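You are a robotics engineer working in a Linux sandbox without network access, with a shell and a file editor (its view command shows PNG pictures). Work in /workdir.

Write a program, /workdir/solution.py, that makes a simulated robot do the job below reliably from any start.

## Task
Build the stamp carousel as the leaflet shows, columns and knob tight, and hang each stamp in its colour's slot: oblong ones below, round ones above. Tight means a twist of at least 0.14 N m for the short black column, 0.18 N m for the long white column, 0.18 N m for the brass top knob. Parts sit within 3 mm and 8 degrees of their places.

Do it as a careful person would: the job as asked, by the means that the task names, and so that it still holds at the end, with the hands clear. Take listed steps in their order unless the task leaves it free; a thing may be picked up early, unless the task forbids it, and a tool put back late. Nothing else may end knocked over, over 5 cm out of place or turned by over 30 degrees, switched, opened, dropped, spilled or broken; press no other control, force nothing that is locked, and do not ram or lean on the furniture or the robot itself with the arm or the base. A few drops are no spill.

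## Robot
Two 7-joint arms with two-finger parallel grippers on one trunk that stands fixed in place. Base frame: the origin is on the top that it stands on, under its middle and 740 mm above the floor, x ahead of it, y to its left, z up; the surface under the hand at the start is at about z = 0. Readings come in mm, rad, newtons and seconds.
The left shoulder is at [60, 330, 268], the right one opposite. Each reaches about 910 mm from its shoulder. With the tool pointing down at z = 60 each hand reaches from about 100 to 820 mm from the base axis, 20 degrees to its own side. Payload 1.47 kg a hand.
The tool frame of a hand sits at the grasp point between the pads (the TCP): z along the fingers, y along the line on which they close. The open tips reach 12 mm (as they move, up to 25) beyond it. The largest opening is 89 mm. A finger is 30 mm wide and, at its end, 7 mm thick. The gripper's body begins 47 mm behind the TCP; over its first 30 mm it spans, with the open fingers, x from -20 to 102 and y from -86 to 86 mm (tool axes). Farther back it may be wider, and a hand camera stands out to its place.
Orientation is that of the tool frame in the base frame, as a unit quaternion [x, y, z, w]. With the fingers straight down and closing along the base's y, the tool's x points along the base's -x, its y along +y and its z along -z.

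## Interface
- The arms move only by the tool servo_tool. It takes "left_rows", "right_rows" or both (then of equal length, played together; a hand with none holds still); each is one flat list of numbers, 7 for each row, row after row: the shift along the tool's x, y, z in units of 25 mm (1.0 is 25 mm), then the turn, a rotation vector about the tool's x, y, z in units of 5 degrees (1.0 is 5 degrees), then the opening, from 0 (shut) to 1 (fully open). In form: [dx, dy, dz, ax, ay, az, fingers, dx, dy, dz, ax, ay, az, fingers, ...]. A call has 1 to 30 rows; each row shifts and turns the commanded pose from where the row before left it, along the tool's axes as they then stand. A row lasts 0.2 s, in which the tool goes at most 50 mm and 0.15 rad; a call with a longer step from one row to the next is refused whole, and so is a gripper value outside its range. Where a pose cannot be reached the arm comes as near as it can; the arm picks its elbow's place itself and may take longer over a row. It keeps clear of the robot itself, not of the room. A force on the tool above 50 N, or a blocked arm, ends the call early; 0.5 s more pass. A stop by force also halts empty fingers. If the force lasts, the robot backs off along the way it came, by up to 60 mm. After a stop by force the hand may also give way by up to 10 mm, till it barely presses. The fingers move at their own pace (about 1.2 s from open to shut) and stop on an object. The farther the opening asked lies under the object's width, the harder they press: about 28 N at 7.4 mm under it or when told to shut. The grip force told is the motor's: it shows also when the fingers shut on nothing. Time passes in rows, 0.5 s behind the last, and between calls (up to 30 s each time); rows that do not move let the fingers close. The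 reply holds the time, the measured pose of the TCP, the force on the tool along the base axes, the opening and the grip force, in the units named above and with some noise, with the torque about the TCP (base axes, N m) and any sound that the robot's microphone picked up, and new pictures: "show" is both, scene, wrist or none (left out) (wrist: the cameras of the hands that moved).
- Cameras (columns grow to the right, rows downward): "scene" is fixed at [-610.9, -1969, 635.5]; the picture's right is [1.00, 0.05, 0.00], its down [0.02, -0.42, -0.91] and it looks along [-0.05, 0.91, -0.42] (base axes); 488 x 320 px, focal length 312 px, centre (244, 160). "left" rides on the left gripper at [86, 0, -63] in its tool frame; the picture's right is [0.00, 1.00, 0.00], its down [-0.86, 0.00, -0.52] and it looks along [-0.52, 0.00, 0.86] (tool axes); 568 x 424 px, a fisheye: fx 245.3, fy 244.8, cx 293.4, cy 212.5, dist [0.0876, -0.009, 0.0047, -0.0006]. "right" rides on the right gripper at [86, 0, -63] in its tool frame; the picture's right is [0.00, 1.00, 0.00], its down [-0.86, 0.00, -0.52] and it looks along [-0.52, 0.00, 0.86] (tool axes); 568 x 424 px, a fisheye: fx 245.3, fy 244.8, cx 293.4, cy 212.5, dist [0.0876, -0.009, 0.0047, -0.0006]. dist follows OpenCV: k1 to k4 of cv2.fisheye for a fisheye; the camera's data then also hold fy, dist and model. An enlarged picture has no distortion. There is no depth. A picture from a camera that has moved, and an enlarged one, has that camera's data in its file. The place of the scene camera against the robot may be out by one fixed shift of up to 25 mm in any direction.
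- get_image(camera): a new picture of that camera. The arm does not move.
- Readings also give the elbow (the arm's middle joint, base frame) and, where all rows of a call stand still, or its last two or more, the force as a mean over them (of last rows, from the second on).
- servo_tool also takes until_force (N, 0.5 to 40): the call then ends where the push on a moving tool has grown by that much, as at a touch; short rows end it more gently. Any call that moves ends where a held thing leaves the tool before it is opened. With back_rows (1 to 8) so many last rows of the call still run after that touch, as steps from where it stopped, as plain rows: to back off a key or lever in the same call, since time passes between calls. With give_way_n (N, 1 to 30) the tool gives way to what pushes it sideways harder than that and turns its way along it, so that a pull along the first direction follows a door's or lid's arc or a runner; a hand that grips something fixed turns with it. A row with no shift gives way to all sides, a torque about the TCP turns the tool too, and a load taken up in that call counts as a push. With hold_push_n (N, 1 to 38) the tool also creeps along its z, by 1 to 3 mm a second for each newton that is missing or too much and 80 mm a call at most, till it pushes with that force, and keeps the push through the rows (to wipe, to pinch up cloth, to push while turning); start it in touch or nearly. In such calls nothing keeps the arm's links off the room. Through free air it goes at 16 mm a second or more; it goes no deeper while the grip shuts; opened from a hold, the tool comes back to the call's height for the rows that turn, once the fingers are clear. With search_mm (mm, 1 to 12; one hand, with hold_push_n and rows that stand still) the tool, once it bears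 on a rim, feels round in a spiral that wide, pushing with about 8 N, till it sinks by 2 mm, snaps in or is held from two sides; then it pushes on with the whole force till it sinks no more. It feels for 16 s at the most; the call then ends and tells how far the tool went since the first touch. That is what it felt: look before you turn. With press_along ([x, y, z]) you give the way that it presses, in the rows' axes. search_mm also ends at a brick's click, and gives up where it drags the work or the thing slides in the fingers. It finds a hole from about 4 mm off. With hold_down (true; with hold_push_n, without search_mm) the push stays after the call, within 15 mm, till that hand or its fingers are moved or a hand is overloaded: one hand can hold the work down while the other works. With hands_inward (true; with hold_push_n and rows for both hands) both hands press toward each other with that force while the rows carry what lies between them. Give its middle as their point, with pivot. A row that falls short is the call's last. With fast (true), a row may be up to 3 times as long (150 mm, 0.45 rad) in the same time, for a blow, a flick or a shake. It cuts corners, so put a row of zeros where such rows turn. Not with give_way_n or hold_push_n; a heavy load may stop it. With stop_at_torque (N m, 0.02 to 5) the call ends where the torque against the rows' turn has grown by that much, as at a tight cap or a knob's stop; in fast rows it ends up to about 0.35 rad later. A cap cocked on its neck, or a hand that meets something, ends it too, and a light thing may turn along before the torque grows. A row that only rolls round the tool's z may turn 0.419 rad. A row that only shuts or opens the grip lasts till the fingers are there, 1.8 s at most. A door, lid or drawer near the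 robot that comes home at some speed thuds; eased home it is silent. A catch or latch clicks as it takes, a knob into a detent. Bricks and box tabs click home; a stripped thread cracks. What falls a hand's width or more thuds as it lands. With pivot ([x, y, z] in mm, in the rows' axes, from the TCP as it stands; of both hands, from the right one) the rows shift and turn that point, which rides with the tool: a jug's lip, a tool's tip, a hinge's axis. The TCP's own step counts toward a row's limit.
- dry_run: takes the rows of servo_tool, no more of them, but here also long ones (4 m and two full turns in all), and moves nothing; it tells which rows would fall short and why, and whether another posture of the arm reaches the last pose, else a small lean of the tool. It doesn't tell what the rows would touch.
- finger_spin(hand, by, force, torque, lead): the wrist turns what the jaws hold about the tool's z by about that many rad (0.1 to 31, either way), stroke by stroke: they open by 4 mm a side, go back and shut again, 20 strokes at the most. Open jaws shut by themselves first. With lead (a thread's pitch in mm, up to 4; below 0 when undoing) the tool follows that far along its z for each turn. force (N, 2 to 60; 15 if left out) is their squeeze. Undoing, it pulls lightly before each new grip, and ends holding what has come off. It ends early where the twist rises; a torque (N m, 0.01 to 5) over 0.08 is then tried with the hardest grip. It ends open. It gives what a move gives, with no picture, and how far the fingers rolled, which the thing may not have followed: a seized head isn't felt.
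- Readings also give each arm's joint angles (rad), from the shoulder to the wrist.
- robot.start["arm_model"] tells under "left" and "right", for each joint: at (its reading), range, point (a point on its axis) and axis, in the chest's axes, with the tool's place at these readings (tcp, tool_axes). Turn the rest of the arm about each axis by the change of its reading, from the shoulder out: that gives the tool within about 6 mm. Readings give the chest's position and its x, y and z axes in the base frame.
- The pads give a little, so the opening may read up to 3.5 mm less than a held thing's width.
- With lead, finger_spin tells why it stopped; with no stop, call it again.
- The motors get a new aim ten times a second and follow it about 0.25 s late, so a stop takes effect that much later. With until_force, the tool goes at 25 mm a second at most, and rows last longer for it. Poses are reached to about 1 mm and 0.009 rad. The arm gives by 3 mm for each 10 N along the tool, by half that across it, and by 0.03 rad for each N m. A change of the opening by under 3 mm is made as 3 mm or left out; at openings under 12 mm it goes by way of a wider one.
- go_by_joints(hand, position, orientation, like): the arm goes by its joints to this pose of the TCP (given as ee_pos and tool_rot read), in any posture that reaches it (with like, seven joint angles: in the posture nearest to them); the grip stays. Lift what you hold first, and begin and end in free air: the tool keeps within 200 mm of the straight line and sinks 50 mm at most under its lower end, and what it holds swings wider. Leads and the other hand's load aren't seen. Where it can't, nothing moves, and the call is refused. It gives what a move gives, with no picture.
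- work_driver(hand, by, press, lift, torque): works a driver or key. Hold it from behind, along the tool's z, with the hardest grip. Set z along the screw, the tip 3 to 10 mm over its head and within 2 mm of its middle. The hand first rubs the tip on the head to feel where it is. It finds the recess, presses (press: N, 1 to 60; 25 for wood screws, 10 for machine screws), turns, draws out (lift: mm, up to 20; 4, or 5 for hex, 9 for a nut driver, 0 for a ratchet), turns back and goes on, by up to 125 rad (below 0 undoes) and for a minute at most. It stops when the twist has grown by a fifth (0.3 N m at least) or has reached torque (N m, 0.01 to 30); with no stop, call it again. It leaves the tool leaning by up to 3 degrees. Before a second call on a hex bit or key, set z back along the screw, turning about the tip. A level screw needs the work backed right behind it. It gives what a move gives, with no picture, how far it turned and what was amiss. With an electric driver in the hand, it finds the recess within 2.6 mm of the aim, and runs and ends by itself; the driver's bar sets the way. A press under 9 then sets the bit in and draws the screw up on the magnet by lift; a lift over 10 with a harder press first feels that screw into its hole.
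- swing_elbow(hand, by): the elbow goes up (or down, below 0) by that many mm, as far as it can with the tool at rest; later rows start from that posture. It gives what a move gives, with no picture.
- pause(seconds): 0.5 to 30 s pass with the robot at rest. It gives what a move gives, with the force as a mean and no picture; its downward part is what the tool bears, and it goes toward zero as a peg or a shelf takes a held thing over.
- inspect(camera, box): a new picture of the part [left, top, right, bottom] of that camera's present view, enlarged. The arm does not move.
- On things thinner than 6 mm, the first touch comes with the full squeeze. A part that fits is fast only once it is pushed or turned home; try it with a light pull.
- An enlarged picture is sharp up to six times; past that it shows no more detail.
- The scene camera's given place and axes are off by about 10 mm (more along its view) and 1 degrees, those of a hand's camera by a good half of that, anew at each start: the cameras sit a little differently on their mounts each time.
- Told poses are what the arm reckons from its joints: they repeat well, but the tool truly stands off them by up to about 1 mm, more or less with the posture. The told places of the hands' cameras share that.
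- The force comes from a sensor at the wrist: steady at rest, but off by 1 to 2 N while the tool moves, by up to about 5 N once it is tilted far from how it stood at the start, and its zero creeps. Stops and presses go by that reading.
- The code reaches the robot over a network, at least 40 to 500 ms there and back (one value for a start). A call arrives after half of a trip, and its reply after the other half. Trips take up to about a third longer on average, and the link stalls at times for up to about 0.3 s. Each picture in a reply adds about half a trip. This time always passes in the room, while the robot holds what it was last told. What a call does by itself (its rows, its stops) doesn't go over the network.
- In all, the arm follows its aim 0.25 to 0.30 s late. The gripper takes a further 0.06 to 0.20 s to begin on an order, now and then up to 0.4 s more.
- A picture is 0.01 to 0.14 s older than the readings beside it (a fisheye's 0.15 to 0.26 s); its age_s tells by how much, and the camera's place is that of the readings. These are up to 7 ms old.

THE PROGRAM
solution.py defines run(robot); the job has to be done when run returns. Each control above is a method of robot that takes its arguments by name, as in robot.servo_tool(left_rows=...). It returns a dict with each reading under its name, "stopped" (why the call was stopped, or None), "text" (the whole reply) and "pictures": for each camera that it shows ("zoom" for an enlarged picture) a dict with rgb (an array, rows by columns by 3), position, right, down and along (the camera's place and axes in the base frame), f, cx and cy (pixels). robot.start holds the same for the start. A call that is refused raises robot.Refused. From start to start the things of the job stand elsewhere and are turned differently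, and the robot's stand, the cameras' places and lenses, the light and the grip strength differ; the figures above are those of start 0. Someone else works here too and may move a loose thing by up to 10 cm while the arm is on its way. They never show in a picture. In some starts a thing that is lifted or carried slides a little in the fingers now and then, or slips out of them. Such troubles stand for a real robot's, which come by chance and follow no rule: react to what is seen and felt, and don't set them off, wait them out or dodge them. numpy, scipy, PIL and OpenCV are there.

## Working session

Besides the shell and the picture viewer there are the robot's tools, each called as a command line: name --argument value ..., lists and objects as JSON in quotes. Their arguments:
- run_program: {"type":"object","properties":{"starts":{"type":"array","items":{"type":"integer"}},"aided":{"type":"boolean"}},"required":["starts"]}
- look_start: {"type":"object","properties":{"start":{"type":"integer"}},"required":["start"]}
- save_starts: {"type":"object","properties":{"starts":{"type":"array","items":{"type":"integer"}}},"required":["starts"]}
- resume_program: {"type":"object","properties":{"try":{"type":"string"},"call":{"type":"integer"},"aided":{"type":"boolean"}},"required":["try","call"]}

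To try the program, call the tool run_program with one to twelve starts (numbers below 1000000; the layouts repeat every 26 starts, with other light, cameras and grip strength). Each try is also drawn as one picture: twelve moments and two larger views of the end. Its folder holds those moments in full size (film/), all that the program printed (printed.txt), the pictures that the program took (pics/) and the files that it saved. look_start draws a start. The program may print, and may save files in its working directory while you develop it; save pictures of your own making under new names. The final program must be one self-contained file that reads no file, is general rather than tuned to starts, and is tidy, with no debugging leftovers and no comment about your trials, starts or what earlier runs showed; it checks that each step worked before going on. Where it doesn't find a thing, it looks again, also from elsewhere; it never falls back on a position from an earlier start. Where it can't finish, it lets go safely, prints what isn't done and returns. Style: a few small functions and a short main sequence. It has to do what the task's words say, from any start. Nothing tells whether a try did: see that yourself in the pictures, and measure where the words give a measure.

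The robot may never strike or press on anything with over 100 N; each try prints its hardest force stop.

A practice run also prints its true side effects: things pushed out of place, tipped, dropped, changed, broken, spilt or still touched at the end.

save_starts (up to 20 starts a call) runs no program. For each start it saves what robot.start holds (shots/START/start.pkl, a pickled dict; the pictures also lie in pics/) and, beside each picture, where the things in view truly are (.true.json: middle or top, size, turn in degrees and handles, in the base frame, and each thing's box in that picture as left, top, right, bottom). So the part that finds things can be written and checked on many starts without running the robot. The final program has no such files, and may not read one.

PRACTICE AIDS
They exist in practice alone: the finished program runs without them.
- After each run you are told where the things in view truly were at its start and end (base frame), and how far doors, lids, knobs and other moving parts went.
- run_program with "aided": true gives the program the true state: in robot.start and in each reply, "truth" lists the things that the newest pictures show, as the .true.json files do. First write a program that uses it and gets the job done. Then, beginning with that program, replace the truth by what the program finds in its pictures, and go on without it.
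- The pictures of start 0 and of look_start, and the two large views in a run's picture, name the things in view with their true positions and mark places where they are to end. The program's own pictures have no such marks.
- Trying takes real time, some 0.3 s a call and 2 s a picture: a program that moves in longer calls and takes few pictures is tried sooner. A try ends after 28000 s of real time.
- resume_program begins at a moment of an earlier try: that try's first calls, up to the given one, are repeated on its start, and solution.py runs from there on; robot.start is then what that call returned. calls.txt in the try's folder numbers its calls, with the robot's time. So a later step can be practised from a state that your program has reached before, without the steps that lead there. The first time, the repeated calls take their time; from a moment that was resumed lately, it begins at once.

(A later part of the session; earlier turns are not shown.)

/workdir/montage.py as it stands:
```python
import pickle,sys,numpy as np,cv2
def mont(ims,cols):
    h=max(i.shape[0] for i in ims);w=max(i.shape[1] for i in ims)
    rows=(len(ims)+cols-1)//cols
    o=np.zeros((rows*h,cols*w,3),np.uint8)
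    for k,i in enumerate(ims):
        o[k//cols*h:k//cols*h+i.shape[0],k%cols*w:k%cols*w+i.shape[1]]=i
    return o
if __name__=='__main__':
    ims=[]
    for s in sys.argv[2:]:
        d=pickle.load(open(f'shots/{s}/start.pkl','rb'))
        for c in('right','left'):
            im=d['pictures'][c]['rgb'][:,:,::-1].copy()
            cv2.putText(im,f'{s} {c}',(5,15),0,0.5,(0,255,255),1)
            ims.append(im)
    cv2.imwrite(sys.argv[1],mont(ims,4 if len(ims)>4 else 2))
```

```bash
cd /workdir && cat src/50_find*
```

```text
# ---------------------------------------------------------------- finding things

SURE, LIKELY, SEEN = 0.5, 0.35, 0.3  # shares of a thing's outline that the pictures bear out
# How far a pose may be out, in mm along and rad round three axes.
ROUGHLY = np.array([20, 20, 12, 0, 0, 0])
ON_TABLE = np.array([6, 6, 0, 0, 0, 0.3])
IN_HAND = np.array([4, 0.3, 4, 0.01, 0.15, 0.08])
IN_SLOT = np.array([4, 1.5, 0.5, 0.03, 0.05, 0.2])
ON_STUD = np.array([2, 2, 0, 0, 0, 0.08])
ON_THREAD = np.array([0.7, 0.7, 3, 0.01, 0.01, 0])
MOUNT_SPREAD = np.array([6, 6, 8, 0.012, 0.012, 0.012])


def base_in(cell, view):
    """The base's pose in a view of an uncorrected camera, with the quality of that find."""
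    best, screens = (0, None), cell.screens(cell.base)
    for _, guess in guesses(view, BASE, BASE.main, Pose(), screens):
        pose, quality = fit([view], cell.base, guess, screens, ROUGHLY, reaches=(14, 10, 6, 3))
        around = view.project(pose @ (90 * circle(24)))
        quality *= (view.has(around, 'table') & view.framed(around)).mean()
        best = max(best, (quality, pose), key=lambda find: find[0])
    return best


def find_base(cell):
    """Draws both hands in and up, which is safe in an unknown room, and looks round for the base."""
    for hand in cell.hands:
        foot = hand.arm.shoulder * [1, 1, 0]
        facing = bearing(hand.pose.p - foot)
        if hand.side > 0:
            facing = max(facing, 0)  # keeps the elbow off the left wall
        hand.slide(Pose(foot + 290 * heading(facing) + 360 * Z, hand.pose.R))
    for roll in (0, 1.0, 1.0, 1.0, 1.0):
        for hand in cell.hands:
            if roll:
                hand.slide(hand.aim.nudged([0, 0, 0], [0, 0, roll * hand.side]))
            quality, pose = base_in(cell, hand.look())
            if quality > 0.4:
                cell.middle = pose.p * [1, 1, 0]
                cell.base.pose = Pose(cell.middle)
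                return
    raise Trouble('the base is nowhere to be seen')


def choose_rest(cell, hand):
    """The folded posture that is turned as far from the other arm as the room allows."""
    postures = [hand.arm.folded(hand.side * angle) for angle in np.arange(1.0, -0.5, -0.1)]
    room = [min(40, hand.gap(q, cell.solids(), hand_balls(60), hand.other.berth())) for q in postures]
    hand.rest = postures[np.argmax(room)]


def tour(cell, hand, stops):
    """Takes a picture at each stop, from the first of its poses that can be reached."""
    views = []
    for poses in stops:
        for pose in poses:
            q = hand.reach([pose], cell.solids(), hand.end_balls(), 25)
            if q is not None and cell.on_table(pose.p[None]):
                with suppress(NoWay):
                    hand.travel(q, pose)
                    views.append(hand.look())
                    break
    return views


def overview(hand, shift=0.0):
    """Stops from which a hand sees its side of the table, looking this way and that along an arc."""
    foot, arc = hand.arm.shoulder * [1, 1, 0], [(1.3, -1), (0.35, -1), (-0.45, -1), (-0.95, 1), (-0.25, 1), (0.7, 1)]
    return [[Pose(foot + radius * heading(hand.side * (angle + shift)) + 300 * Z,
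                  down(hand.side * (angle + shift + way * np.pi / 2))) for radius in (360, 300, 240)]
            for angle, way in arc]


def round_about(hand, point, heights):
    """Stops from which a hand sees a point from all sides."""
    away = bearing(point - hand.arm.shoulder)
    return [[Pose(point * [1, 1, 0] + shift * heading(away) + (height + abs(shift) / 3) * Z,
                  down(away + hand.side * (k + 0.5 - len(heights) / 2) * 2 * np.pi / len(heights)))
             for shift in (0, 50, -50, 110, -110, -200)] for k, height in enumerate(heights)]


def round_carousel(cell, hand):
    """Stops from which a hand sees the carousel from the side, and the table under it."""
    return [[Pose(cell.base.pose.p + 170 * way + 170 * Z, down(bearing(way) + angle)) for angle in (0, 0.5, -0.5)]
            for way in circle(5)]


def calibrate(cell, hand, views):
    """Corrects a hand's camera by where it sees the base from many sides; returns the base's place by this arm."""
    screens, state = cell.screens(cell.base), np.zeros(8)
    finds = [(view, *base_in(cell, view)) for view in views]
    finds = [(view, pose) for view, quality, pose in finds if quality > 0.3 and apart(pose.p, cell.base.pose.p) < 45]
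    if len(finds) < 3:
        raise Trouble(f'the {hand.name} camera does not see the base')

    def misses(x):
        hand.mount = x[:6] * MOUNT_SPREAD
        pose = cell.base.pose + [*x[6:], 0]
        return np.concatenate([trace.merit * trace.misses(pose) for trace in traces] + [0.5 * x[:6]])

    for reach in (3, 2, 1.5):
        traces = [Trace(view, cell.base, pose, screens, reach) for view, pose in finds]
        state = least_squares(misses, state, loss='cauchy', f_scale=0.2 * reach, diff_step=1e-4).x
        misses(state)
        finds = [(view, cell.base.pose + [*state[6:], 0]) for view, _ in finds]
    return finds[0][1]


def showing(views, thing, pose, screens):
    """The views that show a thing in that pose, the nearest first."""
    probes = pose @ thing.kind.main.probes
    views = [view for view in views if view.shows(probes, screens).mean() > 0.6]
    return sorted(views, key=lambda view: np.linalg.norm(view.eye - pose.p))[:4]


def colour_score(views, thing, pose):
    return np.mean([likeness(view, thing.kind, pose.p, pose.R) for view in views] or 0)


def settle(views, thing, guess, screens):
    """Refines a guess at a thing on the table; returns how well the views bear it out, and the pose."""
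    views = showing(views, thing, guess, screens)
    if not views:
        return 0, guess
    pose, quality = fit(views, thing, guess, screens, ON_TABLE, reaches=(9, 5, 3, 1.5))
    return quality * colour_score(views, thing, pose), pose


def end_for_end(thing, pose):
    middle = pose @ thing.kind.main.middle
    return upright(middle, np.pi) @ (pose - middle)


def candidates(views, thing, rest, screens):
    """The likeliest poses of a thing that rests that way, each with its rating."""
    seeds = sorted([(np.linalg.norm(view.eye - pose.p) / 2000 - score, pose)
                    for view, cue in product(views, [thing.kind.main, *thing.kind.marks[:1]])
                    for score, pose in guesses(view, thing.kind, cue, rest, screens)], key=lambda seed: seed[0])
    distinct = []
    for _, pose in seeds:
        if not any(apart(other.p, pose.p) < 12 and other.axis @ pose.axis > 0.9 for other in distinct):
            distinct.append(pose)
    scores, finds = [colour_score(showing(views, thing, pose, screens), thing, pose) for pose in distinct[:60]], []
    for k in np.argsort(scores)[::-1][:12]:
        if scores[k] > 0.55 and (len(finds) < 4 or max(rating for rating, _ in finds) < SURE):
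            finds.append(settle(views, thing, distinct[k], screens))
    return finds + [settle(views, thing, end_for_end(thing, pose), screens)
                    for rating, pose in finds if rating > 0.25 and pose.axis[2] < 0.9]


def read_label(views, thing, screens):
    """Turns an oblong stamp's pose half round if the views show its label on the other side."""
    for view in views if thing.kind.labels else ():
        side = np.sign((view.eye - thing.pose.p) @ thing.pose.R[:, 0])
        face = thing.pose @ np.array([(10 * side, y, z) for y in np.linspace(-13, 13, 9) for z in (5.5, 8, 10.5)])
        pixels = view.project(face)
        size = np.linalg.norm(pixels[12] - pixels[14]) * min(1, np.linalg.norm(pixels[1] - pixels[-2]) / 10)
        if view.shows(face, screens).all() and abs((view.eye - thing.pose.p) @ thing.pose.R[:, 0]) > 30:
            thing.label += side * (0.6 - view.has(pixels, 'wood').mean()) * np.clip(size - 1, 0, 4)
    if thing.label < 0:
        thing.pose, thing.label = thing.pose @ upright([0, 0, 0], np.pi), -thing.label


def search(cell, views, lowest):
    """Looks for the lost things in the views, giving each place to the thing that suits it best."""
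    finds = []
    for thorough in (False, True):
        screens = cell.screens()
        finds += [(rating, thing, pose) for thing in cell.lost() for rest in thing.kind.rests[:None if thorough else 1]
                  for rating, pose in candidates(views, thing, rest, screens)]
        for rating, thing, pose in sorted(finds, key=lambda find: -find[0]):
            free = cell.solids().gap(placed(pose, thing.kind.balls)).min() > -6
            if free and not thing.pose and rating > (lowest if thorough or thing.kind.is_plate else 0.6):
                thing.pose, thing.label = pose, 0
                read_label(views, thing, cell.screens(thing))
    return finds


def survey(cell):
    """Finds the base, corrects both cameras by it and finds the loose things."""
    find_base(cell)
    views, places = [], []
    for hand in cell.hands:
        choose_rest(cell, hand)
    for hand in cell.hands:
        hand.other.park()
        own = tour(cell, hand, overview(hand) + round_about(hand, cell.middle, (60, 170, 60, 170)))
        places.append(calibrate(cell, hand, own))
        views += own
    cell.base.pose, cell.middle = places[0], places[0].p
    cell.hands[1].bias = places[1].p - places[0].p
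    search(cell, views, LIKELY)


def locate(cell, thing):
    """Looks for a lost thing: round where it was last, then all over the table, then under the carousel."""
    near = (thing.last_seen or cell.base.pose).p
    first, second = cell.nearest_hands(near)
    shift, views = RANDOM.uniform(-0.25, 0.25), []
    for hand, stops, lowest in [(first, round_about(first, near, [max(170, near[2] + 130)] * 4), SURE),
                                (first, overview(first, shift), SURE), (second, overview(second, shift), SURE),
                                (first, round_carousel(cell, first), LIKELY)]:
        hand.other.park()
        views += tour(cell, hand, stops)
        if not find_on_carousel(cell, views, thing):
            search(cell, views, lowest)
        if thing.pose:
            return
    thing.sought = True
    raise Trouble(f'the {thing.name} is nowhere to be seen')


def find_carousel(cell):
    """Rises clear of wherever the carousel may now be and measures its base or its discs; returns the views."""
    plates = [thing for thing in cell.carousel() if thing.kind.is_plate]
    part, cell.shaken = plates[-1], True
    height = max(thing.pose.p[2] + thing.kind.height for thing in cell.carousel()) + 120
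    for hand in cell.hands:
        with suppress(NoWay):
            hand.slide(hand.aim + max(0, height - hand.aim.p[2]) * Z)
    hand = next(hand for hand in cell.nearest_hands(part.pose.p) if not hand.load)
    hand.other.park()
    views = tour(cell, hand, round_about(hand, part.pose.p, [height] * 4))
    screens = cell.screens(*cell.carousel())
    finds = [settle(views, part, part.pose, screens), *candidates(views, part, Pose(part.pose.p * Z), screens)]
    rating, pose = max(finds, key=lambda find: find[0])
    if rating < 0.2:
        if not part.seated:
            lose(part)
        raise Trouble(f'the {part.name} is nowhere to be seen')
    cell.move_carousel(part, pose)
    for disc in plates[1:]:
        pose, quality = fit(views, disc, disc.pose, cell.screens(disc), ON_STUD, reaches=(9, 5, 3, 1.5))
        if quality > SEEN:
            cell.move_carousel(disc, pose)
    cell.shaken = False
    return views


# ---------------------------------------------------------------- checking by sight

def missing(cell, views, thing):
    """Whether the views show the spot where a thing should be, but not its colour."""
    main, screens = thing.kind.main, cell.screens(thing)
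    probes = thing.pose @ main.probes
    hits = np.concatenate([view.has(view.project(probes), main.colour)[view.shows(probes, screens)] for view in views])
    return len(hits) > 15 and hits.mean() < 0.2


def lose(thing):
    thing.pose, thing.last_seen, thing.seated = None, thing.pose, False


def review(cell, view):
    """Follows up those loose things that the view shows to have been moved."""
    gone = [thing for thing in cell.loose() if apart(thing.pose.p, view.eye) < 300 and missing(cell, [view], thing)]
    for thing in gone:
        lose(thing)
    if gone:
        search(cell, [view], SURE)
    for thing in gone:
        thing.pose = thing.pose or thing.last_seen


def check_target(cell, view, thing, limit):
    """Corrects the pose of the thing about to be taken, and calls the pick off if it is not as it was."""
    before = thing.pose
    thing.pose, quality = fit([view], thing, before, cell.screens(thing), ON_TABLE)
    thing.label = min(thing.label, 1)
    read_label([view], thing, cell.screens(thing))
    if quality < SEEN:
        thing.pose = before
        lose(thing)
        search(cell, [view], SURE)
    if quality < SEEN or apart(thing.pose.p, before.p) > limit or thing.pose.R[:, 0] @ before.R[:, 0] < 0.95:
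        raise Trouble(f'the {thing.name} is not where it was')


def check_hold(cell, view, hand):
    """Corrects the hold; that of a small thing only sideways and round its axis, unless it has plainly slid or swung."""
    thing, tool, before, screens = hand.load, hand.pose, hand.pose @ hand.hold, cell.screens(hand.load)
    near = fit([view], thing, before, screens, IN_HAND / 2, tool.R, (2, 1.5, 1.5))
    far = fit([view], thing, before, screens, IN_HAND, tool.R, (8, 5, 3, 1.5))
    pose, quality = far if far[1] > near[1] + 0.03 else near
    if quality > SEEN:
        hold, waist, ends = tool.inverse() @ pose, thing.kind.tips / 2 * Z, np.outer([0, thing.kind.height], Z)
        across_view = np.cross(pose @ ends - before @ ends, unit(before @ ends - view.eye))
        plain = thing.kind.is_plate or np.linalg.norm(across_view, axis=1).max() > 2.5
        turned = hand.hold @ upright([0, 0, 0], (before.inverse() @ pose).yaw)
        hand.hold = hold if plain else turned + Y * (hold @ waist - turned @ waist)


def check_carousel(cell, view, part):
    """Has the carousel measured anew if it does not seem to be where it was; the hand hides too much of it here."""
    quality = fit([view], part, part.pose, cell.screens(part), ON_STUD, reaches=(1.5,))[1]
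    cell.shaken = cell.doubted = quality < LIKELY and not cell.doubted
    if cell.shaken:
        raise Trouble(f'the {part.name} does not seem to be where it was')


def find_on_carousel(cell, views, thing):
    """Looks for a thing that was let go at its place, and notes whether it sits right. Tells whether it is there."""
    if not (thing.last_seen and thing.support.seated) or np.linalg.norm(thing.last_seen.p - thing.place.p) > 40:
        return False
    place, freedom = thing.place, IN_SLOT if thing.hangs else ON_THREAD if thing.twist else ON_STUD
    spot = [*(thing.last_seen if thing.hangs else place).p[:2], place.p[2]]
    turns = [upright(spot, thing.last_seen.yaw + bearing(way)) for way in circle(72 if thing.kind.is_plate else 1)]
    tries = {turns[0], max(turns, key=lambda pose: colour_score(views, thing, pose))}
    pose, quality = max([fit(views, thing, guess, cell.screens(thing), freedom, place.R) for guess in tries],
                        key=lambda find: find[1])
    if quality < SEEN:
        return False
    if freedom is ON_STUD:
        cell.move_carousel(cell.base, cell.base.pose + (pose.p - place.p))
    off = thing.place.inverse() @ pose
    home = off.p[0] < 2.2 and (np.abs(off.p) < [4, 4, 3]).all() if thing.hangs else np.linalg.norm(off.p) < 3
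    thing.seated = thing.tight and home and not (thing.keyed and abs(off.yaw) > np.radians(5.5))
    thing.pose = upright(thing.place.p if thing.seated else pose.p, pose.yaw)
    return True
```

```bash
cd /workdir && cat src/60_plan*
```

```text
# ---------------------------------------------------------------- planning

ANGLES = np.radians(sorted(range(-165, 181, 15), key=abs))
EIGHTHS = np.radians([0, 45, -45, 90, -90, 135, -135])
LEANS, TILTS = (0, 0.26, -0.26, 0.47, -0.47, 0.62, -0.62), (0, 0.2, -0.2, 0.38, -0.38)
CARRY = 85  # the height at which fingers and loads pass over the things on the table
# What a grasp is asked for, in turn: the margin with which it leads on to the seat, if it has to; its leans, its own
# margin and the play beside each finger.
ANY_GRASP = [(None, LEANS[:1], 12, 9), (None, LEANS[:1], 6, 6), (None, LEANS[1:], 6, 6), (None, LEANS, 2, 4)]
DIRECT_GRASP = [(8, LEANS[:1], 12, 9), (8, LEANS[:1], 6, 6), (8, LEANS[1:], 6, 6), (2, LEANS, 6, 6)]
BEST_GRASP = [*DIRECT_GRASP, *ANY_GRASP[:3], (2, LEANS, 2, 4), ANY_GRASP[3]]


class Pick:
    """How a hand goes about taking a thing."""

    def __init__(self, hand, thing, tool, width, play):
        self.hand, self.thing, self.width, self.opening = hand, thing, width, round(width + 2 * play)
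        self.hold = tool.inverse() @ thing.pose
        top = (placed(thing.pose, thing.kind.balls) @ [0, 0, 1, 1]).max()
        self.back = max(top + 20, CARRY) - (tool @ [0, 0, fingertip(width)])[2]
        self.posture = None

    def tool(self, share=0.0):
        """The tool's pose at the thing as it now lies, or that share of the way back to where it hovers."""
        return (self.thing.pose @ self.hold.inverse()).nudged([0, 0, -share * self.back])


def at_tips(point, axes, width):
    """The tool's pose when its fingertips, shut on that width, are at the point."""
    return Pose(point, axes).nudged([0, 0, -fingertip(width)])


def grasps(hand, thing, leans, play):
    """Tool poses that take hold of a thing, each with the width closed on; the handiest come first."""
    kind, pose = thing.kind, thing.pose
    if pose.axis[2] > 0.9:
        wish = pose.yaw if kind.labels else bearing(pose.p - hand.arm.shoulder)
        for shallow, lean, angle in product((1, 0)[:1 + thing.hangs], leans, ANGLES):
            aside = shallow * 14 * np.sin(lean)  # brings the thing toward the fingers' lower corners
            point = pose @ [0, 0, kind.tips + shallow * (15 - abs(aside)) * abs(np.sin(lean))]
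            yield at_tips(point, down(wish + angle) @ turn(Y, lean), kind.width).nudged(aside * X), kind.width
        return
    for lean, tilt, way, at in product(leans, TILTS[:1 if kind.labels else None], (-1, 1), kind.sides):
        axes, middle = down(bearing(way * pose.axis)) @ turn(X, tilt) @ turn(Y, lean), pose @ [0, 0, at]
        width = np.ptp(kind.parts[0].corners @ pose.R.T @ axes[:, 1])
        depth = middle[2] - 1.5 - (width / 2 + play + 7) * abs(np.sin(tilt)) - 15 * abs(np.sin(lean))
        if depth > 2:
            yield at_tips(middle - depth * axes[:, 2] / axes[2, 2], axes, width), width


def can_be_offered(thing, hold):
    """Whether the load is held from the side, with its top away from the camera and free for the other hand."""
    gripped_at = (hold.inverse() @ [0, 0, fingertip(thing.kind.width) - 11])[2]
    return hold.axis[0] < -0.8 and hold.axis[2] > -0.12 and gripped_at < thing.kind.tips - 11


def leads_to_seat(cell, pick, margin):
    """Whether a thing that is picked up so can be seated without being put down again."""
    hold = pick.hold
    case = pick.hand, pick.thing, margin, *np.rint(20 * hold.R[:, 0 if pick.thing.keyed else 2:]).flat
    if case not in cell.verdicts:
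        cell.verdicts[case] = plan_seat(cell, pick.hand, pick.thing, hold, [margin])
    return cell.verdicts[case] or can_be_offered(pick.thing, hold)


def plan_pick(cell, thing, demands, extra=()):
    solids = Solids(cell.fixed(thing, thing.mounted and thing.support) + list(extra))
    for (onward, leans, margin, play), hand in product(demands, cell.nearest_hands(thing.pose.p)):
        for tool, width in grasps(hand, thing, leans, play):
            pick = Pick(hand, thing, tool, width, play)
            if not onward or leads_to_seat(cell, pick, onward):
                way = [pick.tool(1), pick.tool(0.5), tool, tool + CARRY * Z]
                pick.posture = hand.reach(way, solids, hand_balls(pick.opening), margin)
                if pick.posture is not None:
                    return pick
    return None


def crowds(cell, thing):
    """Whether a thing stands where the stamps go in, or could not be taken once the carousel is built."""
    distance, base = apart(thing.pose.p, cell.base.pose.p), cell.base.pose
    if thing.mounted or distance > 220:
        return False
    if thing.pose.axis[2] > 0.9 and distance < max(140, 110 + thing.kind.radius):
        return True
    return not plan_pick(cell, thing, ANY_GRASP[1:3], [(base + 78 * Z, (97, 36)), (base + 168 * Z, (68, 55))])


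def choose_pick(cell, thing):
    """The pick of that thing, or of one that has to be put aside first."""
    others = sorted([other for other in cell.loose() if other is not thing and not other.mounted],
                    key=lambda other: apart(other.pose.p, thing.pose.p))
    crowding = [other for other in others if thing is not cell.things[1] and crowds(cell, other)]
    hemming = [other for other in others if apart(other.pose.p, thing.pose.p) < 130 + other.kind.radius]
    for choice in [*crowding, thing, *hemming]:
        pick = plan_pick(cell, choice, BEST_GRASP if choice is thing else ANY_GRASP)
        if pick:
            return pick
    raise Trouble(f'no hand gets at the {thing.name}')


def tool_for(spot, rest, hold, yaw):
    """The tool's pose, facing that way, for its load to rest so at the spot."""
    tool = rest @ hold.inverse()
    return upright(spot, yaw - tool.yaw) @ tool


def seating_tool(thing, hold, yaw):
    return thing.place @ hold.inverse() if thing.keyed else tool_for(thing.place.p, Pose(), hold, yaw)


def way_in(thing):
    """The shifts from its place by which a thing comes to it, the farthest first."""
    out = thing.place.R[:, 0]
    mouth = (26 + thing.kind.parts[0].half[0]) * out + 14 * Z
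    return [mouth + 31 * Z, mouth, 14 * Z] if thing.hangs else [50 * Z]


def held_well(thing, hold):
    """Whether a part to be screwed on is held along its axis, and any other part well above what it will rest on."""
    if thing.twist:
        return -hold.axis[2] > np.cos(0.08)
    corners = hold.inverse() @ [(x, 0, fingertip(thing.kind.width)) for x in (-15, 15)]
    return -hold.axis[2] > 0.75 and corners[:, 2].min() > thing.kind.tips - 2.5


def plan_seat(cell, hand, thing, hold, margins=(8, 1)):
    """The posture and pose from which a hand can seat a thing that it holds so, or None."""
    if not held_well(thing, hold):
        return None
    wish = thing.place.yaw if thing.hangs else bearing(thing.place.p - hand.arm.shoulder)
    solids, end = cell.solids(thing, thing.support), hand_balls(thing.kind.width + 9)
    for margin, angle in product(margins, ANGLES[:1 if thing.keyed else None]):
        tool = seating_tool(thing, hold, wish + angle)
        way = [tool + shift for shift in way_in(thing)] + [tool]
        if thing.twist:
            way += [tool.nudged([0, 0, 0], [0, 0, roll]) for roll in (1, 2, 1, 0, -1, -2)]
        posture = hand.reach(way, solids, end, margin)
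        if posture is not None:
            return posture, way[0]
    return None


def plan_handover(cell, giver):
    """Where a hand offers its load, low and over a clear spot, and the postures of both arms for it; or None."""
    if not can_be_offered(giver.load, giver.hold):
        return None
    solids, axes = cell.solids(), frame(np.array([0, -giver.side, -1]), np.array([0, giver.side, -1]))
    spots = np.array(list(product((250, 330, 410), range(-200, 201, 50), (170, 230, 300))))
    costs = [spot[2] + abs(spot[1]) / 4 - min(200, apart(spot, cell.base.pose.p)) for spot in spots]
    for spot in spots[np.argsort(costs)]:
        offer = Pose(spot, axes)
        first = giver.reach([offer, offer.nudged([0, 0, -60])], solids, giver.end_balls(), 25)
        if first is not None:
            tool, rival = taking_tool(giver.load, offer @ giver.hold), giver.berth(first, hand_balls(26)) - [0, 0, 0, 23]
            second = giver.other.reach([tool.nudged([0, 0, -75]), tool], solids, hand_balls(46), 25, rival)
            if second is not None:
                return offer, first, second
    return None


def taking_tool(thing, pose):
    return at_tips(pose @ [0, 0, thing.kind.tips], frame(-pose.axis, X), thing.kind.width)


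def free_spots(cell, hand, radius, enough):
    """Spots on the table, at least 40 mm apart; roomy ones that both arms reach come first."""
    spots = cell.middle + np.mgrid[-175:176:25, -500:501:25, 0:1].reshape(3, -1).T
    taken = Solids(cell.fixed()[1:] + [(cell.base.pose, (135, 50))])
    room = taken.gap(np.c_[spots + 8 * Z, np.full(len(spots), radius)])
    reaches = cdist(spots[:, :2], [other.arm.shoulder[:2] for other in cell.hands])
    costs = (4 * (np.abs(reaches - 445) - 175).clip(0).sum(1) - 6 * room.clip(None, enough)
             + np.linalg.norm(spots - hand.pose.p, axis=1) / 4 + RANDOM.uniform(0, 40, len(spots)))
    while room.max() > 8:
        spot = spots[np.argmin(np.where(room > 8, costs, np.inf))]
        room[np.linalg.norm(spots - spot, axis=1) < 40] = 0
        yield spot


def ways_down(cell, hand):
    """Postures above, and the tool's poses at, spots where a hand can put its load down standing or as it lay."""
    kind, standing = hand.load.kind, hand.hold.axis[2] < -0.75
    rest = Pose() if standing else hand.load.last_seen - hand.load.last_seen @ [0, 0, kind.height / 2] * [1, 1, 0]
    solids, end = cell.solids(), np.vstack([hand_balls(round(hand.width + 14)), hand.end_balls()])
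    for spot in free_spots(cell, hand, *((kind.radius, 50) if standing else (kind.height / 2, 100))):
        for angle in EIGHTHS:
            tool = tool_for(spot, rest, hand.hold, bearing(spot - hand.arm.shoulder) + angle)
            posture = hand.reach([tool + CARRY * Z, tool + CARRY / 2 * Z, tool + 2 * Z], solids, end, 8)
            if posture is not None:
                yield posture, tool
                if standing:
                    break


def plan_set_down(cell, hand):
    """A way to put the load down, if possible so that it can be taken straight to its seat from there."""
    thing, ways = hand.load, list(islice(ways_down(cell, hand), 40))
    for posture, tool in ways if thing.support.seated else ():
        thing.pose = tool @ hand.hold
        pick, thing.pose = plan_pick(cell, thing, DIRECT_GRASP[1:]), None
        if pick:
            return posture, tool
    if not ways:
        raise Trouble(f'there is no room to put the {thing.name} down')
    return ways[0]
```

```bash
cd /workdir && cat src/70_steps* src/80_main*
```

```text
# ---------------------------------------------------------------- the steps of the job

PITCH = 1.25
COLUMN_TORQUE, KNOB_TORQUE = 0.35, 0.25  # the columns get more, so that they do not turn on when the knob is tightened


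def make_room(cell):
    """Draws the base a little away from an arm's foot if it stands too close to that for every slot to be reached."""
    base, solids = cell.base, Solids(cell.fixed(cell.base)[1:])
    away = base.pose.p - cell.nearest_hands(base.pose.p)[0].arm.shoulder
    if np.hypot(*away[:2]) > 230 or not (pick := plan_pick(cell, base, ANY_GRASP[:2])):
        return
    shift = max((36 * heading(bearing(away) + angle) for angle in ANGLES[:7]),
                key=lambda shift: min(10, solids.gap(placed(base.pose + shift, BASE.balls)).min()))
    hand, cell.shaken = pick.hand, True
    go_to(pick)
    reach_for(pick)
    hand.grip(0)
    hand.slide(hand.aim + shift, speed=20, until_force=25)
    cell.move_carousel(base, base.pose + (hand.pose.p - pick.tool().p) * [1, 1, 0])
    hand.grip(pick.opening)
    hand.withdraw(CARRY)


def go_to(pick):
    pick.hand.other.park()
    pick.hand.grip(pick.opening)
    pick.hand.travel(pick.posture, pick.tool(1))


def reach_for(pick):
    pick.hand.slide(pick.tool(1))
    if pick.hand.slide(pick.tool(), until_force=3):
        raise Trouble(f'the fingers touched something on their way to the {pick.thing.name}')


def take(cell, pick):
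    """Takes hold of a thing and, unless it is on its thread, lifts it clear."""
    hand, thing, mounted = pick.hand, pick.thing, pick.thing.mounted
    go_to(pick)
    view = hand.look()
    check_target(cell, view, thing, 8)
    review(cell, view)
    reach_for(pick)
    check_target(cell, hand.look(), thing, 4)
    if apart(pick.tool().p, hand.pose.p) > 1.2:
        hand.slide(hand.aim + (pick.tool().p - hand.pose.p) * [1, 1, 0])
    hand.close_on(thing, thing.pose, pick.width)
    if mounted and thing.twist:
        tighten(cell, hand)
        return check_seat(cell, hand, thing)
    tool = hand.aim
    for shift in way_in(thing)[::-1] if mounted else [CARRY * Z]:
        hand.slide(tool + shift, speed=40 if mounted else 120)


def hand_over(cell, giver, offer, first, second):
    """Passes a thing that was picked up lying to the other hand, which takes it along its axis."""
    taker, thing = giver.other, giver.load
    taker.park()
    giver.travel(first, offer)
    check_hold(cell, giver.look(), giver)
    pose = giver.pose @ giver.hold
    tool = taking_tool(thing, pose)
    taker.grip(thing.kind.width + 20)
    taker.travel(second, tool.nudged([0, 0, -75]))
    if taker.slide(tool, until_force=4):
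        raise Trouble(f'the fingers touched something on their way to the {thing.name}')
    giver.feel()
    taker.close_on(thing, pose, thing.kind.width)
    giver.load = None
    giver.grip(giver.width + 22)
    giver.withdraw(60)
    giver.park()


def set_down(cell, hand):
    thing = hand.load
    hand.other.park()
    posture, tool = plan_set_down(cell, hand)
    hand.travel(posture, tool + CARRY * Z)
    view, rest = hand.look(), tool @ hand.hold
    check_hold(cell, view, hand)
    review(cell, view)
    if (tool @ hand.hold).axis @ rest.axis < 0.97:
        raise Trouble(f'the {thing.name} has swung round in the fingers')
    if not hand.slide(tool + 22 * Z, until_force=3):
        hand.slide(tool - 6 * Z, speed=10, until_force=3)
    if (hand.pose @ hand.hold).p[2] > rest.p[2] + 9 + 2 * hand.misfits:
        hand.misfits += 1
        raise Trouble(f'something is in the way of the {thing.name}')
    hand.give_up_load()
    thing.pose = rest
    hand.grip(hand.width + 14)
    hand.withdraw(CARRY)


def seat(cell, hand, posture, above):
    """Brings the load to its place on the carousel and fits it there."""
    thing = hand.load
    hand.other.park()
    hand.travel(posture, above)
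    view = hand.look()
    check_hold(cell, view, hand)
    if thing.hangs or thing.twist:
        check_carousel(cell, view, thing.support)
    posture, above = plan_seat(cell, hand, thing, hand.hold) or (None, None)
    if above and alike(above, hand.pose) and np.abs(posture - hand.q)[:4].max() < 0.4:
        hand.slide(above)
        (hang if thing.hangs else screw_on if thing.twist else slip_on)(cell, hand, above - way_in(thing)[0])
        check_seat(cell, hand, thing)


def misfit(cell, hand):
    cell.shaken, hand.misfits = True, hand.misfits + 1
    return Trouble(f'the {hand.load.name} does not go into its place')


def feel_for_stud(hand):
    hand.rows([STILL] * 3, hold_push_n=10, search_mm=5, press_along=(hand.pose.R.T @ -Z).tolist())


def slip_on(cell, hand, tool):
    """Lowers a disc over the stud of its column, which has a thin tip and then a shoulder, and turns it true."""
    disc, touched = hand.load, hand.slide(tool - 5 * Z, speed=15, until_force=2.5)
    for _ in range(3):
        if hand.pose.p[2] > tool.p[2] + 4:
            feel_for_stud(hand)
    if not touched or hand.pose.p[2] > tool.p[2] + 10:
        hand.slide(hand.aim + 40 * Z, speed=40)
        raise misfit(cell, hand)
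    hand.give_up_load()
    if find_on_carousel(cell, [hand.look()], disc):
        spin = np.clip(wrap(disc.place.yaw - disc.pose.yaw), -0.25, 0.25)
        hand.slide(upright(disc.place.p, spin) @ (hand.pose - disc.place.p))
        disc.pose = disc.last_seen = upright(disc.pose.p, disc.pose.yaw + spin)
    hand.grip(hand.width + 14)


def screw_on(cell, hand, tool):
    """Lowers a part onto its stud and gives it a first turn; a light pull tells whether the thread has taken."""
    hand.slide(tool + 14 * Z, until_force=3)
    for retry in (False, True, True):
        if not hand.slide(hand.aim - 15 * Z, speed=8, until_force=3):
            break
        if retry:
            feel_for_stud(hand)
        hand.slide(hand.aim.nudged([0, 0, 0.2], 0.6 * Z))
        height = hand.pose.p[2]
        if hand.slide(hand.aim + 8 * Z, speed=5, until_force=3) and hand.pose.p[2] < height + 3:
            return tighten(cell, hand)
    raise misfit(cell, hand)


def tighten(cell, hand):
    """Spins the part home, and then tries it with the full grip for the twist that it holds."""
    thing = hand.load
    torque = KNOB_TORQUE if thing.kind is KNOB else COLUMN_TORQUE
    hand.give_up_load()
    for _ in range(5):
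        reply = cell.call('finger_spin', hand=hand.name, by=31, force=15, torque=torque, lead=PITCH)
        hand.aim, hand.opening = hand.pose, hand.width
        if reply and reply['stopped'] and holds_twist(hand, thing.twist + 0.04):
            thing.tight = True
            return
    raise Trouble(f'the {thing.name} does not get tight')


def holds_twist(hand, twist):
    """Grips the part and turns it on by a few small steps; tells whether it resists with that twist."""
    if hand.q[6] > 2.5:
        hand.slide(hand.aim.nudged([0, 0, 0], -0.5 * Z))
    opening, idle = hand.opening, hand.read('ft_torque')[2]
    hand.grip(0)
    for _ in range(8):
        hand.rows([(np.zeros(3), 0.035 * Z), STILL, STILL])
        if held := hand.read('ft_torque')[2] - idle >= twist:
            break
    hand.grip(opening)
    return held


def hang(cell, hand, tool):
    """Slides a stamp's neck in to the end of its slot, and lowers its head onto the disc."""
    (out, side, _), (above, mouth, inside) = hand.load.place.R.T, way_in(hand.load)
    for aside in np.outer([0, 2.5, -2.5], side):
        if hand.slide(tool + aside + mouth, until_force=3):
            raise misfit(cell, hand)
        if not hand.slide(tool + aside + inside + 5 * out, speed=12, until_force=4):
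            hand.slide(tool + aside + inside - 4 * out, speed=6, until_force=2.5)
        if (hand.pose.p - tool.p) @ out < 6:
            break
        hand.slide(tool + aside + mouth, speed=40)
    else:
        hand.slide(tool + above)
        raise misfit(cell, hand)
    rest = hand.pose - inside + 0.7 * out
    if not hand.slide(rest + 4 * Z, until_force=6):
        hand.slide(rest - 2 * Z, speed=8, until_force=2.5)
    hand.give_up_load()
    hand.grip(31)


def check_seat(cell, hand, thing):
    """Looks at a thing that was just let go at its place, and draws the hand back."""
    view = hand.look()
    hand.withdraw(thing.kind.height - thing.kind.tips + 30)
    if not find_on_carousel(cell, [view], thing) or not thing.seated:
        cell.shaken = True
        if not thing.kind.is_plate:
            lose(thing)
        raise Trouble(f'the {thing.name} does not seem to sit right')
    if thing.twist:
        find_carousel(cell)
        cell.wound = thing.support.pose.yaw


def check_all(cell):
    """Looks the finished carousel over for stamps that have left their slots and for threads that were turned back."""
    views = find_carousel(cell)
    for thing in cell.things:
        if thing.hangs and missing(cell, views, thing):
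            lose(thing)
        elif thing.kind is KNOB and wrap(thing.support.pose.yaw - cell.wound) > np.radians(4):
            thing.seated = thing.tight = False


# ---------------------------------------------------------------- the job

def advance(cell, thing):
    """Takes the next step toward having that thing seated."""
    hand, lost = cell.carrier(), [other for other in cell.lost() if other is thing or not other.sought]
    if cell.shaken:
        find_carousel(cell)
    elif not hand and lost:
        locate(cell, lost[0])
    elif not hand:
        take(cell, choose_pick(cell, thing))
    elif hand.load is thing and hand.misfits < 2 and (plan := plan_seat(cell, hand, thing, hand.hold)):
        seat(cell, hand, *plan)
    elif hand.load is thing and (plan := plan_handover(cell, hand)):
        hand_over(cell, hand, *plan)
    else:
        set_down(cell, hand)


def back_off(cell):
    """Draws the hands back from whatever went wrong, the empty one first."""
    for hand in sorted(cell.hands, key=lambda hand: bool(hand.load)):
        if hand.rest is not None and hand.pose.p[2] < 340:
            if not hand.load and hand.opening == 0:
                hand.grip(hand.width + 14)
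            hand.withdraw(40)


def attempt(cell, step, *arguments):
    """Runs a step; tells whether it went without trouble."""
    try:
        step(cell, *arguments)
        return True
    except Trouble as trouble:
        print(f'Trying again: {trouble}.')
        return step is not back_off and attempt(cell, back_off) and False


def see_to(cell, thing):
    """Works on a thing till it is seated or too much has gone wrong; tells whether it is seated."""
    steps = troubles = 0
    for hand in cell.hands:
        hand.barred.clear()
    while not thing.seated and steps < 30 and troubles < 10:
        steps, troubles = steps + 1, troubles + (not attempt(cell, advance, thing))
    return thing.seated


def build(cell):
    """Seats the things in their order, till all are there at a last look or one cannot be seated."""
    for _ in range(3):
        if not all(see_to(cell, thing) for thing in cell.things):
            return
        if attempt(cell, check_all) and all(thing.seated for thing in cell.things):
            return


def leave(cell):
    if cell.carrier():
        set_down(cell, cell.carrier())
    for hand in cell.hands:
        hand.park()


def run(robot):
    cell = Cell(robot)
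    if any(attempt(cell, survey) for _ in range(3)):
        attempt(cell, make_room)
        build(cell)
        any(attempt(cell, leave) for _ in range(3))
    left = [thing.name for thing in cell.things if not thing.seated]
    print('Not done: ' + ', '.join(left) if left else 'The carousel is built and all stamps hang in their slots.')
```

```bash
cd /workdir && cat lib.py | head -120; cat lg.sh; cat body.py; cat t21.py; cat t28.py
```

```text
import glob,pickle,json,time,os
exec(''.join(open(f).read() for f in sorted(glob.glob('/workdir/src/*.py'))))
np.set_printoptions(precision=1, suppress=True, linewidth=200)
from montage import mont
class Dummy:
    class Refused(Exception): pass
    def __init__(s,start): s.start=start
def shot(n): return Cell(Dummy(pickle.load(open(f'/workdir/shots/{n}/start.pkl','rb'))))
def draw(view,things,scale=2):
    im=cv2.resize(view.rgb[:,:,::-1],None,fx=scale,fy=scale,interpolation=cv2.INTER_CUBIC)
    for t,pose in things:
        for part in t.kind.parts+t.kind.marks+t.kind.notches+t.kind.labels:
            _,px,_=view.outline(pose@part.corners)
            for u in px[view.framed(px)]: cv2.circle(im,tuple(np.rint((u+.5)*scale-.5).astype(int).tolist()),1,(255,0,255),-1)
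    return im
PAL=dict(table=(150,140,110),steel=None,wood=(140,80,30),red=(255,0,0),orange=(255,140,0),yellow=(255,255,0),green=(0,170,0),teal=(0,220,220),blue=(0,0,255),purple=(170,0,220),grey=(120,150,190),white=(255,255,255),black=(0,0,0))
def labelmap(view):
    im=np.full(view.rgb.shape,90,np.uint8)
    for k,c in PAL.items():
        if c: im[view.bits&BITS[k]>0]=c[::-1]
    im[(view.bits&BITS['white']>0)&(view.bits&BITS['grey']>0)]=(240,210,190)
    return im
def explain(h,q):
    tool,near,far=h.arm.body(q); end=placed(tool,h.end_balls()); every=np.vstack([near[-4:],far,end]); g=h.cell.solids().gap(every)
    it=h.cell.fixed(); k=int(np.argmin([Solids([i]).gap(every).min() for i in it]))
    return dict(q=q.round(2).tolist(),p=tool.p.round().tolist(),solid=round(g.min()),which=(k,int(g.argmin())),self1=round(ball_gap(end,near)),self2=round(ball_gap(far[-5:],near)+30),rival=round(ball_gap(every,h.other.berth())))
_route=Hand.route
def route_dbg(s,goal,m):
    r=_route(s,goal,m)
    if not r and m<18: os.environ.get('V') and print('ROUTE FAIL',s.name,explain(s,s.q),explain(s,goal),sep='\n  ')
    return r
Hand.route=route_dbg
class Rec:
    def __init__(s,run):
        s.dir=sorted(glob.glob(f'/workdir/runs/{run}'))[-1]; s.rec=pickle.load(open(s.dir+'/rec.pkl','rb'))
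        s.files=sorted([f for f in glob.glob(s.dir+'/pics/*.png') if '/000_' not in f],key=lambda f:int(os.path.basename(f).split('_')[0]))
        s.files=s.files[len(s.files)-sum(len(r['pictures']) for _,_,r in s.rec[1:] if not isinstance(r,str)):]
        s.start=s.rec[0][2]; s.shots=[]; reply=s.start; k=0; n=0
        for name,args,r in s.rec[1:]:
            if isinstance(r,str): continue
            n+=1
            if 'left_ee_pos' in r: reply=r
            for cam,p in r['pictures'].items():
                s.shots.append((cam,reply,p,s.files[k],n)); k+=1
        s.last=reply
    def cell(s): return Cell(Dummy(s.start))
    def view(s,c,k):
        cam,reply,p,f,n=s.shots[k]; c.reply=reply
        v=View(c.hands[cam=='right'],dict(p,rgb=cv2.imread(f)[:,:,::-1].copy())); v.k=k; return v
def truth(n):
    out={}
    for h in('left','right'):
        for t in json.load(open(f'/workdir/shots/{n%26}/pics/000_{h}.true.json'))['things']: out[t['name'].replace('slotted ','')]=t
    return out
def report(c,n,finds=None):
    T=truth(n); o=[]
    for t in c.things[1:]:
        s=f'{t.name:20s}'
        if t.pose is None: s+=' LOST'
        else:
            s+=f' {t.pose.p.round()} ax{t.pose.axis.round(1)}'
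            if t.name in T:
                tr=T[t.name]; s+=f" err{(t.pose.p[:2]-tr['centre'][:2])}"
                if 'oblong' in t.name: s+=' dyaw %.0f lab %.1f'%(np.degrees(wrap(t.pose.yaw-np.radians(tr['yaw']-90))),t.label)
                if 'disc' in t.name: s+=' dyaw %.1f'%np.degrees(wrap(t.pose.yaw-np.radians(tr['yaw'])))
        if finds: s+=' | '+' '.join('%.2f%s'%(r,'*' if p is t.pose else '' if p.axis[2]>.9 else 'L') for r,th,p in sorted(finds,key=lambda f:-f[0]) if th is t)
        o.append(s)
    return '\n'.join(o)
def crop(view,things,centre,half=60,scale=5,labels=False):
    u,v=np.rint(view.project(np.array(centre,float))).astype(int); k=int(half)
    im=draw(view,things,scale); pad=k*scale
    im=cv2.copyMakeBorder(im,pad,pad,pad,pad,0); u=int(np.clip(u,0,567)); v=int(np.clip(v,0,423))
    out=im[v*scale:(v+2*k)*scale,u*scale:(u+2*k)*scale]
    if labels:
        lm=cv2.copyMakeBorder(cv2.resize(labelmap(view),None,fx=scale,fy=scale,interpolation=0),pad,pad,pad,pad,0)
        out=np.hstack([out,lm[v*scale:(v+2*k)*scale,u*scale:(u+2*k)*scale]])
    return out
def prepare(run,mid=None):
    r=Rec(run); c=r.cell()
    if mid is None:
        for k in range(5):
            q,p=base_in(c,r.view(c,k))
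            if q>.4: break
        mid=p.p[:2]
    c.middle=np.array([*mid,0.]); c.base.pose=Pose(c.middle)
    vs=[r.view(c,k) for k in range(len(r.shots))]
    ps=[calibrate(c,h,[v for v in vs if v.hand is h]) for h in c.hands]
    c.base.pose=ps[0]; c.hands[1].bias=ps[1].p-ps[0].p
    return r,c,vs
def thing(c,name): return next(t for t in c.things if name in t.name)
def load_state(c,s):
    U=lambda p: None if p is None else Pose(p[0],np.array(p[1]))
    c.middle=np.array(s['middle'])
    for t,(a,b,d,e,f) in zip(c.things,s['things']): t.pose,t.last_seen,t.seated,t.tight,t.label=U(a),U(b),d,e,f
    for h,(a,b,tc,d,e,f,g,i) in zip(c.hands,s['hands']):
        h.bias,h.mount,h.table_colour,h.aim,h.opening,h.load,h.hold,h.rest=np.array(a),np.array(b),np.float32(tc),U(d),e,f and c.things[f],U(g),np.array(i)
def states(run): return pickle.load(open(sorted(glob.glob(f'/workdir/runs/{run}'))[-1]+'/states.pkl','rb'))
def surveyed(run):
    r=Rec(run); c=r.cell(); S=states(run); n=min(k for k in S if isinstance(k,int)); load_state(c,S[n]); poses=[t.pose for t in c.things]
    for t in c.things[1:]: t.pose=None
    vs=[r.view(c,k) for k in range(len(r.shots)) if r.shots[k][4]<=n]
    for t,p in zip(c.things,poses): t.pose=p
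    return r,c,vs
def fits(run):
    "yields (caller, thing, before, after, q, view) for the close fits of a run"
    r=Rec(run); c=r.cell()
    for k,v in states(run).items():
        if not isinstance(k,int):
            load_state(c,v[7]); yield k[0],v[1],thing(c,v[2]),Pose(v[3][0],np.array(v[3][1])),Pose(v[4][0],np.array(v[4][1])),v[5],(lambda k=v[6]-1:r.view(c,k)),c
# lg.sh RUN from to : compact call log
awk -v a=$2 -v b=$3 '{ if ($1 ~ /^[0-9]+$/) n=$1; if (n>=a && n<=b) print }' runs/$1/log.txt | grep -v "get_image\|STATE" | sed "s, hardest press.*so far: [0-9]*,," | sed 's/{position: [^}]*}//; s/servo_tool //; s/go_by_joints/go/; s/until_force/uf/; s/stopped in row \([0-9]*\) ([a-z]* hand): TOUCH.*/TOUCH\1/; s/: /:/g; s/press_along[^]]*]//; s/,d:\[0.0,0.0,0.0\]//' | if [ -z "$T" ]; then sed 's/ T\[[^]]*\]//'; else cat; fi | cut -c1-${W:-170}
import builtins as _b
_states={}
def _P(p): return None if p is None else (p.p.tolist(),p.R.tolist())
def _U(p): return None if p is None else Pose(p[0],np.array(p[1]))
def dump(c):
    return dict(middle=c.middle.tolist(),shaken=c.shaken,wound=float(c.wound),
      things=[(_P(t.pose),_P(t.last_seen),bool(t.seated),bool(t.tight),float(t.label)) for t in c.things],
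      hands=[(h.bias.tolist(),h.mount.tolist(),h.table_colour.tolist(),_P(h.aim),float(h.opening),h.load and c.things.index(h.load),_P(h.hold),h.rest.tolist()) for h in c.hands])
def undump(c,s):
    c.middle=np.array(s['middle']); c.shaken=s["shaken"]; c.wound=s.get("wound",0)
    for t,(a,b,d,e,f) in zip(c.things,s['things']): t.pose,t.last_seen,t.seated,t.tight,t.label=_U(a),_U(b),d,e,f
    for h,(a,b,tc,d,e,f,g,i) in zip(c.hands,s['hands']):
        h.bias,h.mount,h.table_colour,h.aim,h.opening,h.load,h.hold,h.rest=np.array(a),np.array(b),np.float32(tc),_U(d),e,f and c.things[f],_U(g),np.array(i)
def _hook(robot):
    G=globals(); note=robot.note; quiet=[0]
    def step(name,text):
        f=G[name]
        def g(*a):
            note('==',name,text(*a)); return f(*a)
        G[name]=g
    step('take',lambda c,p:f'{p.thing.name} {p.hand.name} at {p.thing.pose.p} open {p.opening} hold axis {p.hold.axis.round(2).tolist()} d {np.degrees(p.hold.inverse().yaw):.0f}')
    for n in('hand_over','set_down','seat'): step(n,lambda c,h,*a:f'{h.load.name} {h.name}')
    step('locate',lambda c,t:t.name); step('check_seat',lambda c,h,t:t.name)
    for n in('find_carousel','check_all','leave','back_off'): step(n,lambda c:'')
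    for n in('candidates','base_in'):
        def hush(*a,f=G[n]):
            quiet[0]+=1
            try: return f(*a)
            finally: quiet[0]-=1
        G[n]=hush
    f0=fit
    def fit_(views,thing,pose,screens,freedom,axes=np.eye(3),*a,**k):
        p,q=f0(views,thing,pose,screens,freedom,axes,*a,**k)
        if not quiet[0]:
            m=thing.kind.main.middle
            note(f'fit {_sys._getframe(1).f_code.co_name} {thing.name} q{q:.2f} d{(p@m-pose@m)@axes} w{np.degrees(rotvec(p.R@pose.R.T)@axes)} at{p.p}')
            _states[robot.n,len(_states)]=('fit',_sys._getframe(1).f_code.co_name,thing.name,_P(pose),_P(p),q,robot.npic,dump(views[0].hand.cell))
        return p,q
    G['fit']=fit_
    s0=search
    def search_(cell,views,lowest):
        lost=cell.lost(); finds=s0(cell,views,lowest)
        for t in lost: note('search',t.name,'LOST' if not t.pose else f'{t.pose.p} ax{t.pose.axis} yaw {np.degrees(t.pose.yaw):.0f} lab {t.label:.1f}',' '.join('%.2f%s'%(r,'*' if t.pose and apart(p.p,t.pose.p)<1e-6 else '') for r,th,p in sorted(finds,key=lambda f:-f[0]) if th is t))
        return finds
    G['search']=search_
    a0=advance
    def advance_(cell,thing):
        _states[robot.n]=dump(cell); note('STATE',robot.n); t0=_time.process_time()
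        if thing.name==STOP: raise SystemExit
        a0(cell,thing)
    G['advance']=advance_
    def print_(*a,**k):
        if k: return _b.print(*a,**k)
        _b.print(f'[{robot.n}]',*a); note('!!',*a); quiet.append(str(a))
        if sum('nowhere' in x for x in quiet[1:])>2: raise SystemExit
    G['print']=print_
_run=run
def run(robot):
    if STATE: robot.start=dict(START,**robot.start)
    robot=Logged(robot); _hook(robot)
    if STATE: globals()['survey']=lambda cell:undump(cell,STATE)
    try: _run(robot)
    except SystemExit: pass
    except Exception as e: robot.note(_tb.format_exc()); _b.print('CRASH',repr(e)[:200])
    finally: robot.close(); _pickle.dump(_states,open('states.pkl','wb'))
# t21.py RUN call[:caller] ... : overlay of the fits made right after these calls;  env H (half size), C (columns)
from lib import *
import sys
ims=[]; H=int(os.environ.get('H',70)); C=int(os.environ.get('C',4)); S=max(1,round(1500/C/2/H))
want=[a.split(':') for a in sys.argv[2:]]
for n,caller,t,a,b,q,view,c in fits(sys.argv[1]):
    if any(w[0] in(str(n),'') and all(x in caller+t.name for x in w[1:]) for w in want):
        v=view()
        im=crop(v,[(t,b)] if not os.environ.get('N') else [],b@[0,0,t.kind.height/2],H,S).copy(); cv2.putText(im,f'{n} {caller[-8:]} {q:.2f}',(5,20),0,.6,(0,255,0),2); ims.append(im)
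while len(ims)%C: ims.append(ims[0]*0)
cv2.imwrite('v/a.png',np.vstack([np.hstack(ims[k:k+C]) for k in range(0,len(ims),C)]))
# t28.py RUN : true disc yaws over the calls (aided runs)
from lib import *
import sys
r=Rec(sys.argv[1]); n=0; last={}
for name,args,rep in r.rec[1:]:
    if isinstance(rep,str): continue
    n+=1; t=rep.get('truth'); t=t['things'] if isinstance(t,dict) else t or []
    for q in t:
        if ('disc' in q['name'] or len(sys.argv)>2) and q['centre'][2]>40:
            v=(q['centre'],q['yaw'],q['tilt'])
            if last.get(q['name'])!=v: print(n,q['name'][:12],*v); last[q['name']]=v
```

```bash
cd /workdir && grep -n "green oblong" runs/041_start49/log.txt | cut -c1-220 | head -40
```

```text
47:# search green oblong stamp [ 217.5 -347.     0. ] ax[0. 0. 1.] yaw -18 lab 0.0 0.68* 0.40
349:# == take green oblong stamp right at [ 217.5 -347.     0. ] open 34 hold axis [0.45, 0.0, -0.89] d -105
353:# fit check_target green oblong stamp q0.89 d[-1.3 -0.9  0. ] w[ 0.  0. -2.] at[ 216.1 -347.9    0. ]
357:# fit check_target green oblong stamp q0.91 d[ 0. -0.  0.] w[0.  0.  3.1] at[ 216.2 -347.9    0. ]
361:# == seat green oblong stamp right
365:# fit check_hold green oblong stamp q0.86 d[-1.3  0.2  0.6] w[-0.   0.7  0.2] at[395.9 191.   89.8]
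366:# fit check_hold green oblong stamp q0.80 d[-1.1  0.3  0.5] w[ 0.2  0.7 -2.6] at[395.  190.5  90.1]
375:# == check_seat green oblong stamp
378:# fit find_on_carousel green oblong stamp q0.90 d[ 0.1  0.1 -0.2] w[ 2.  -0.9  3. ] at[370.2 168.7  45.8]
```

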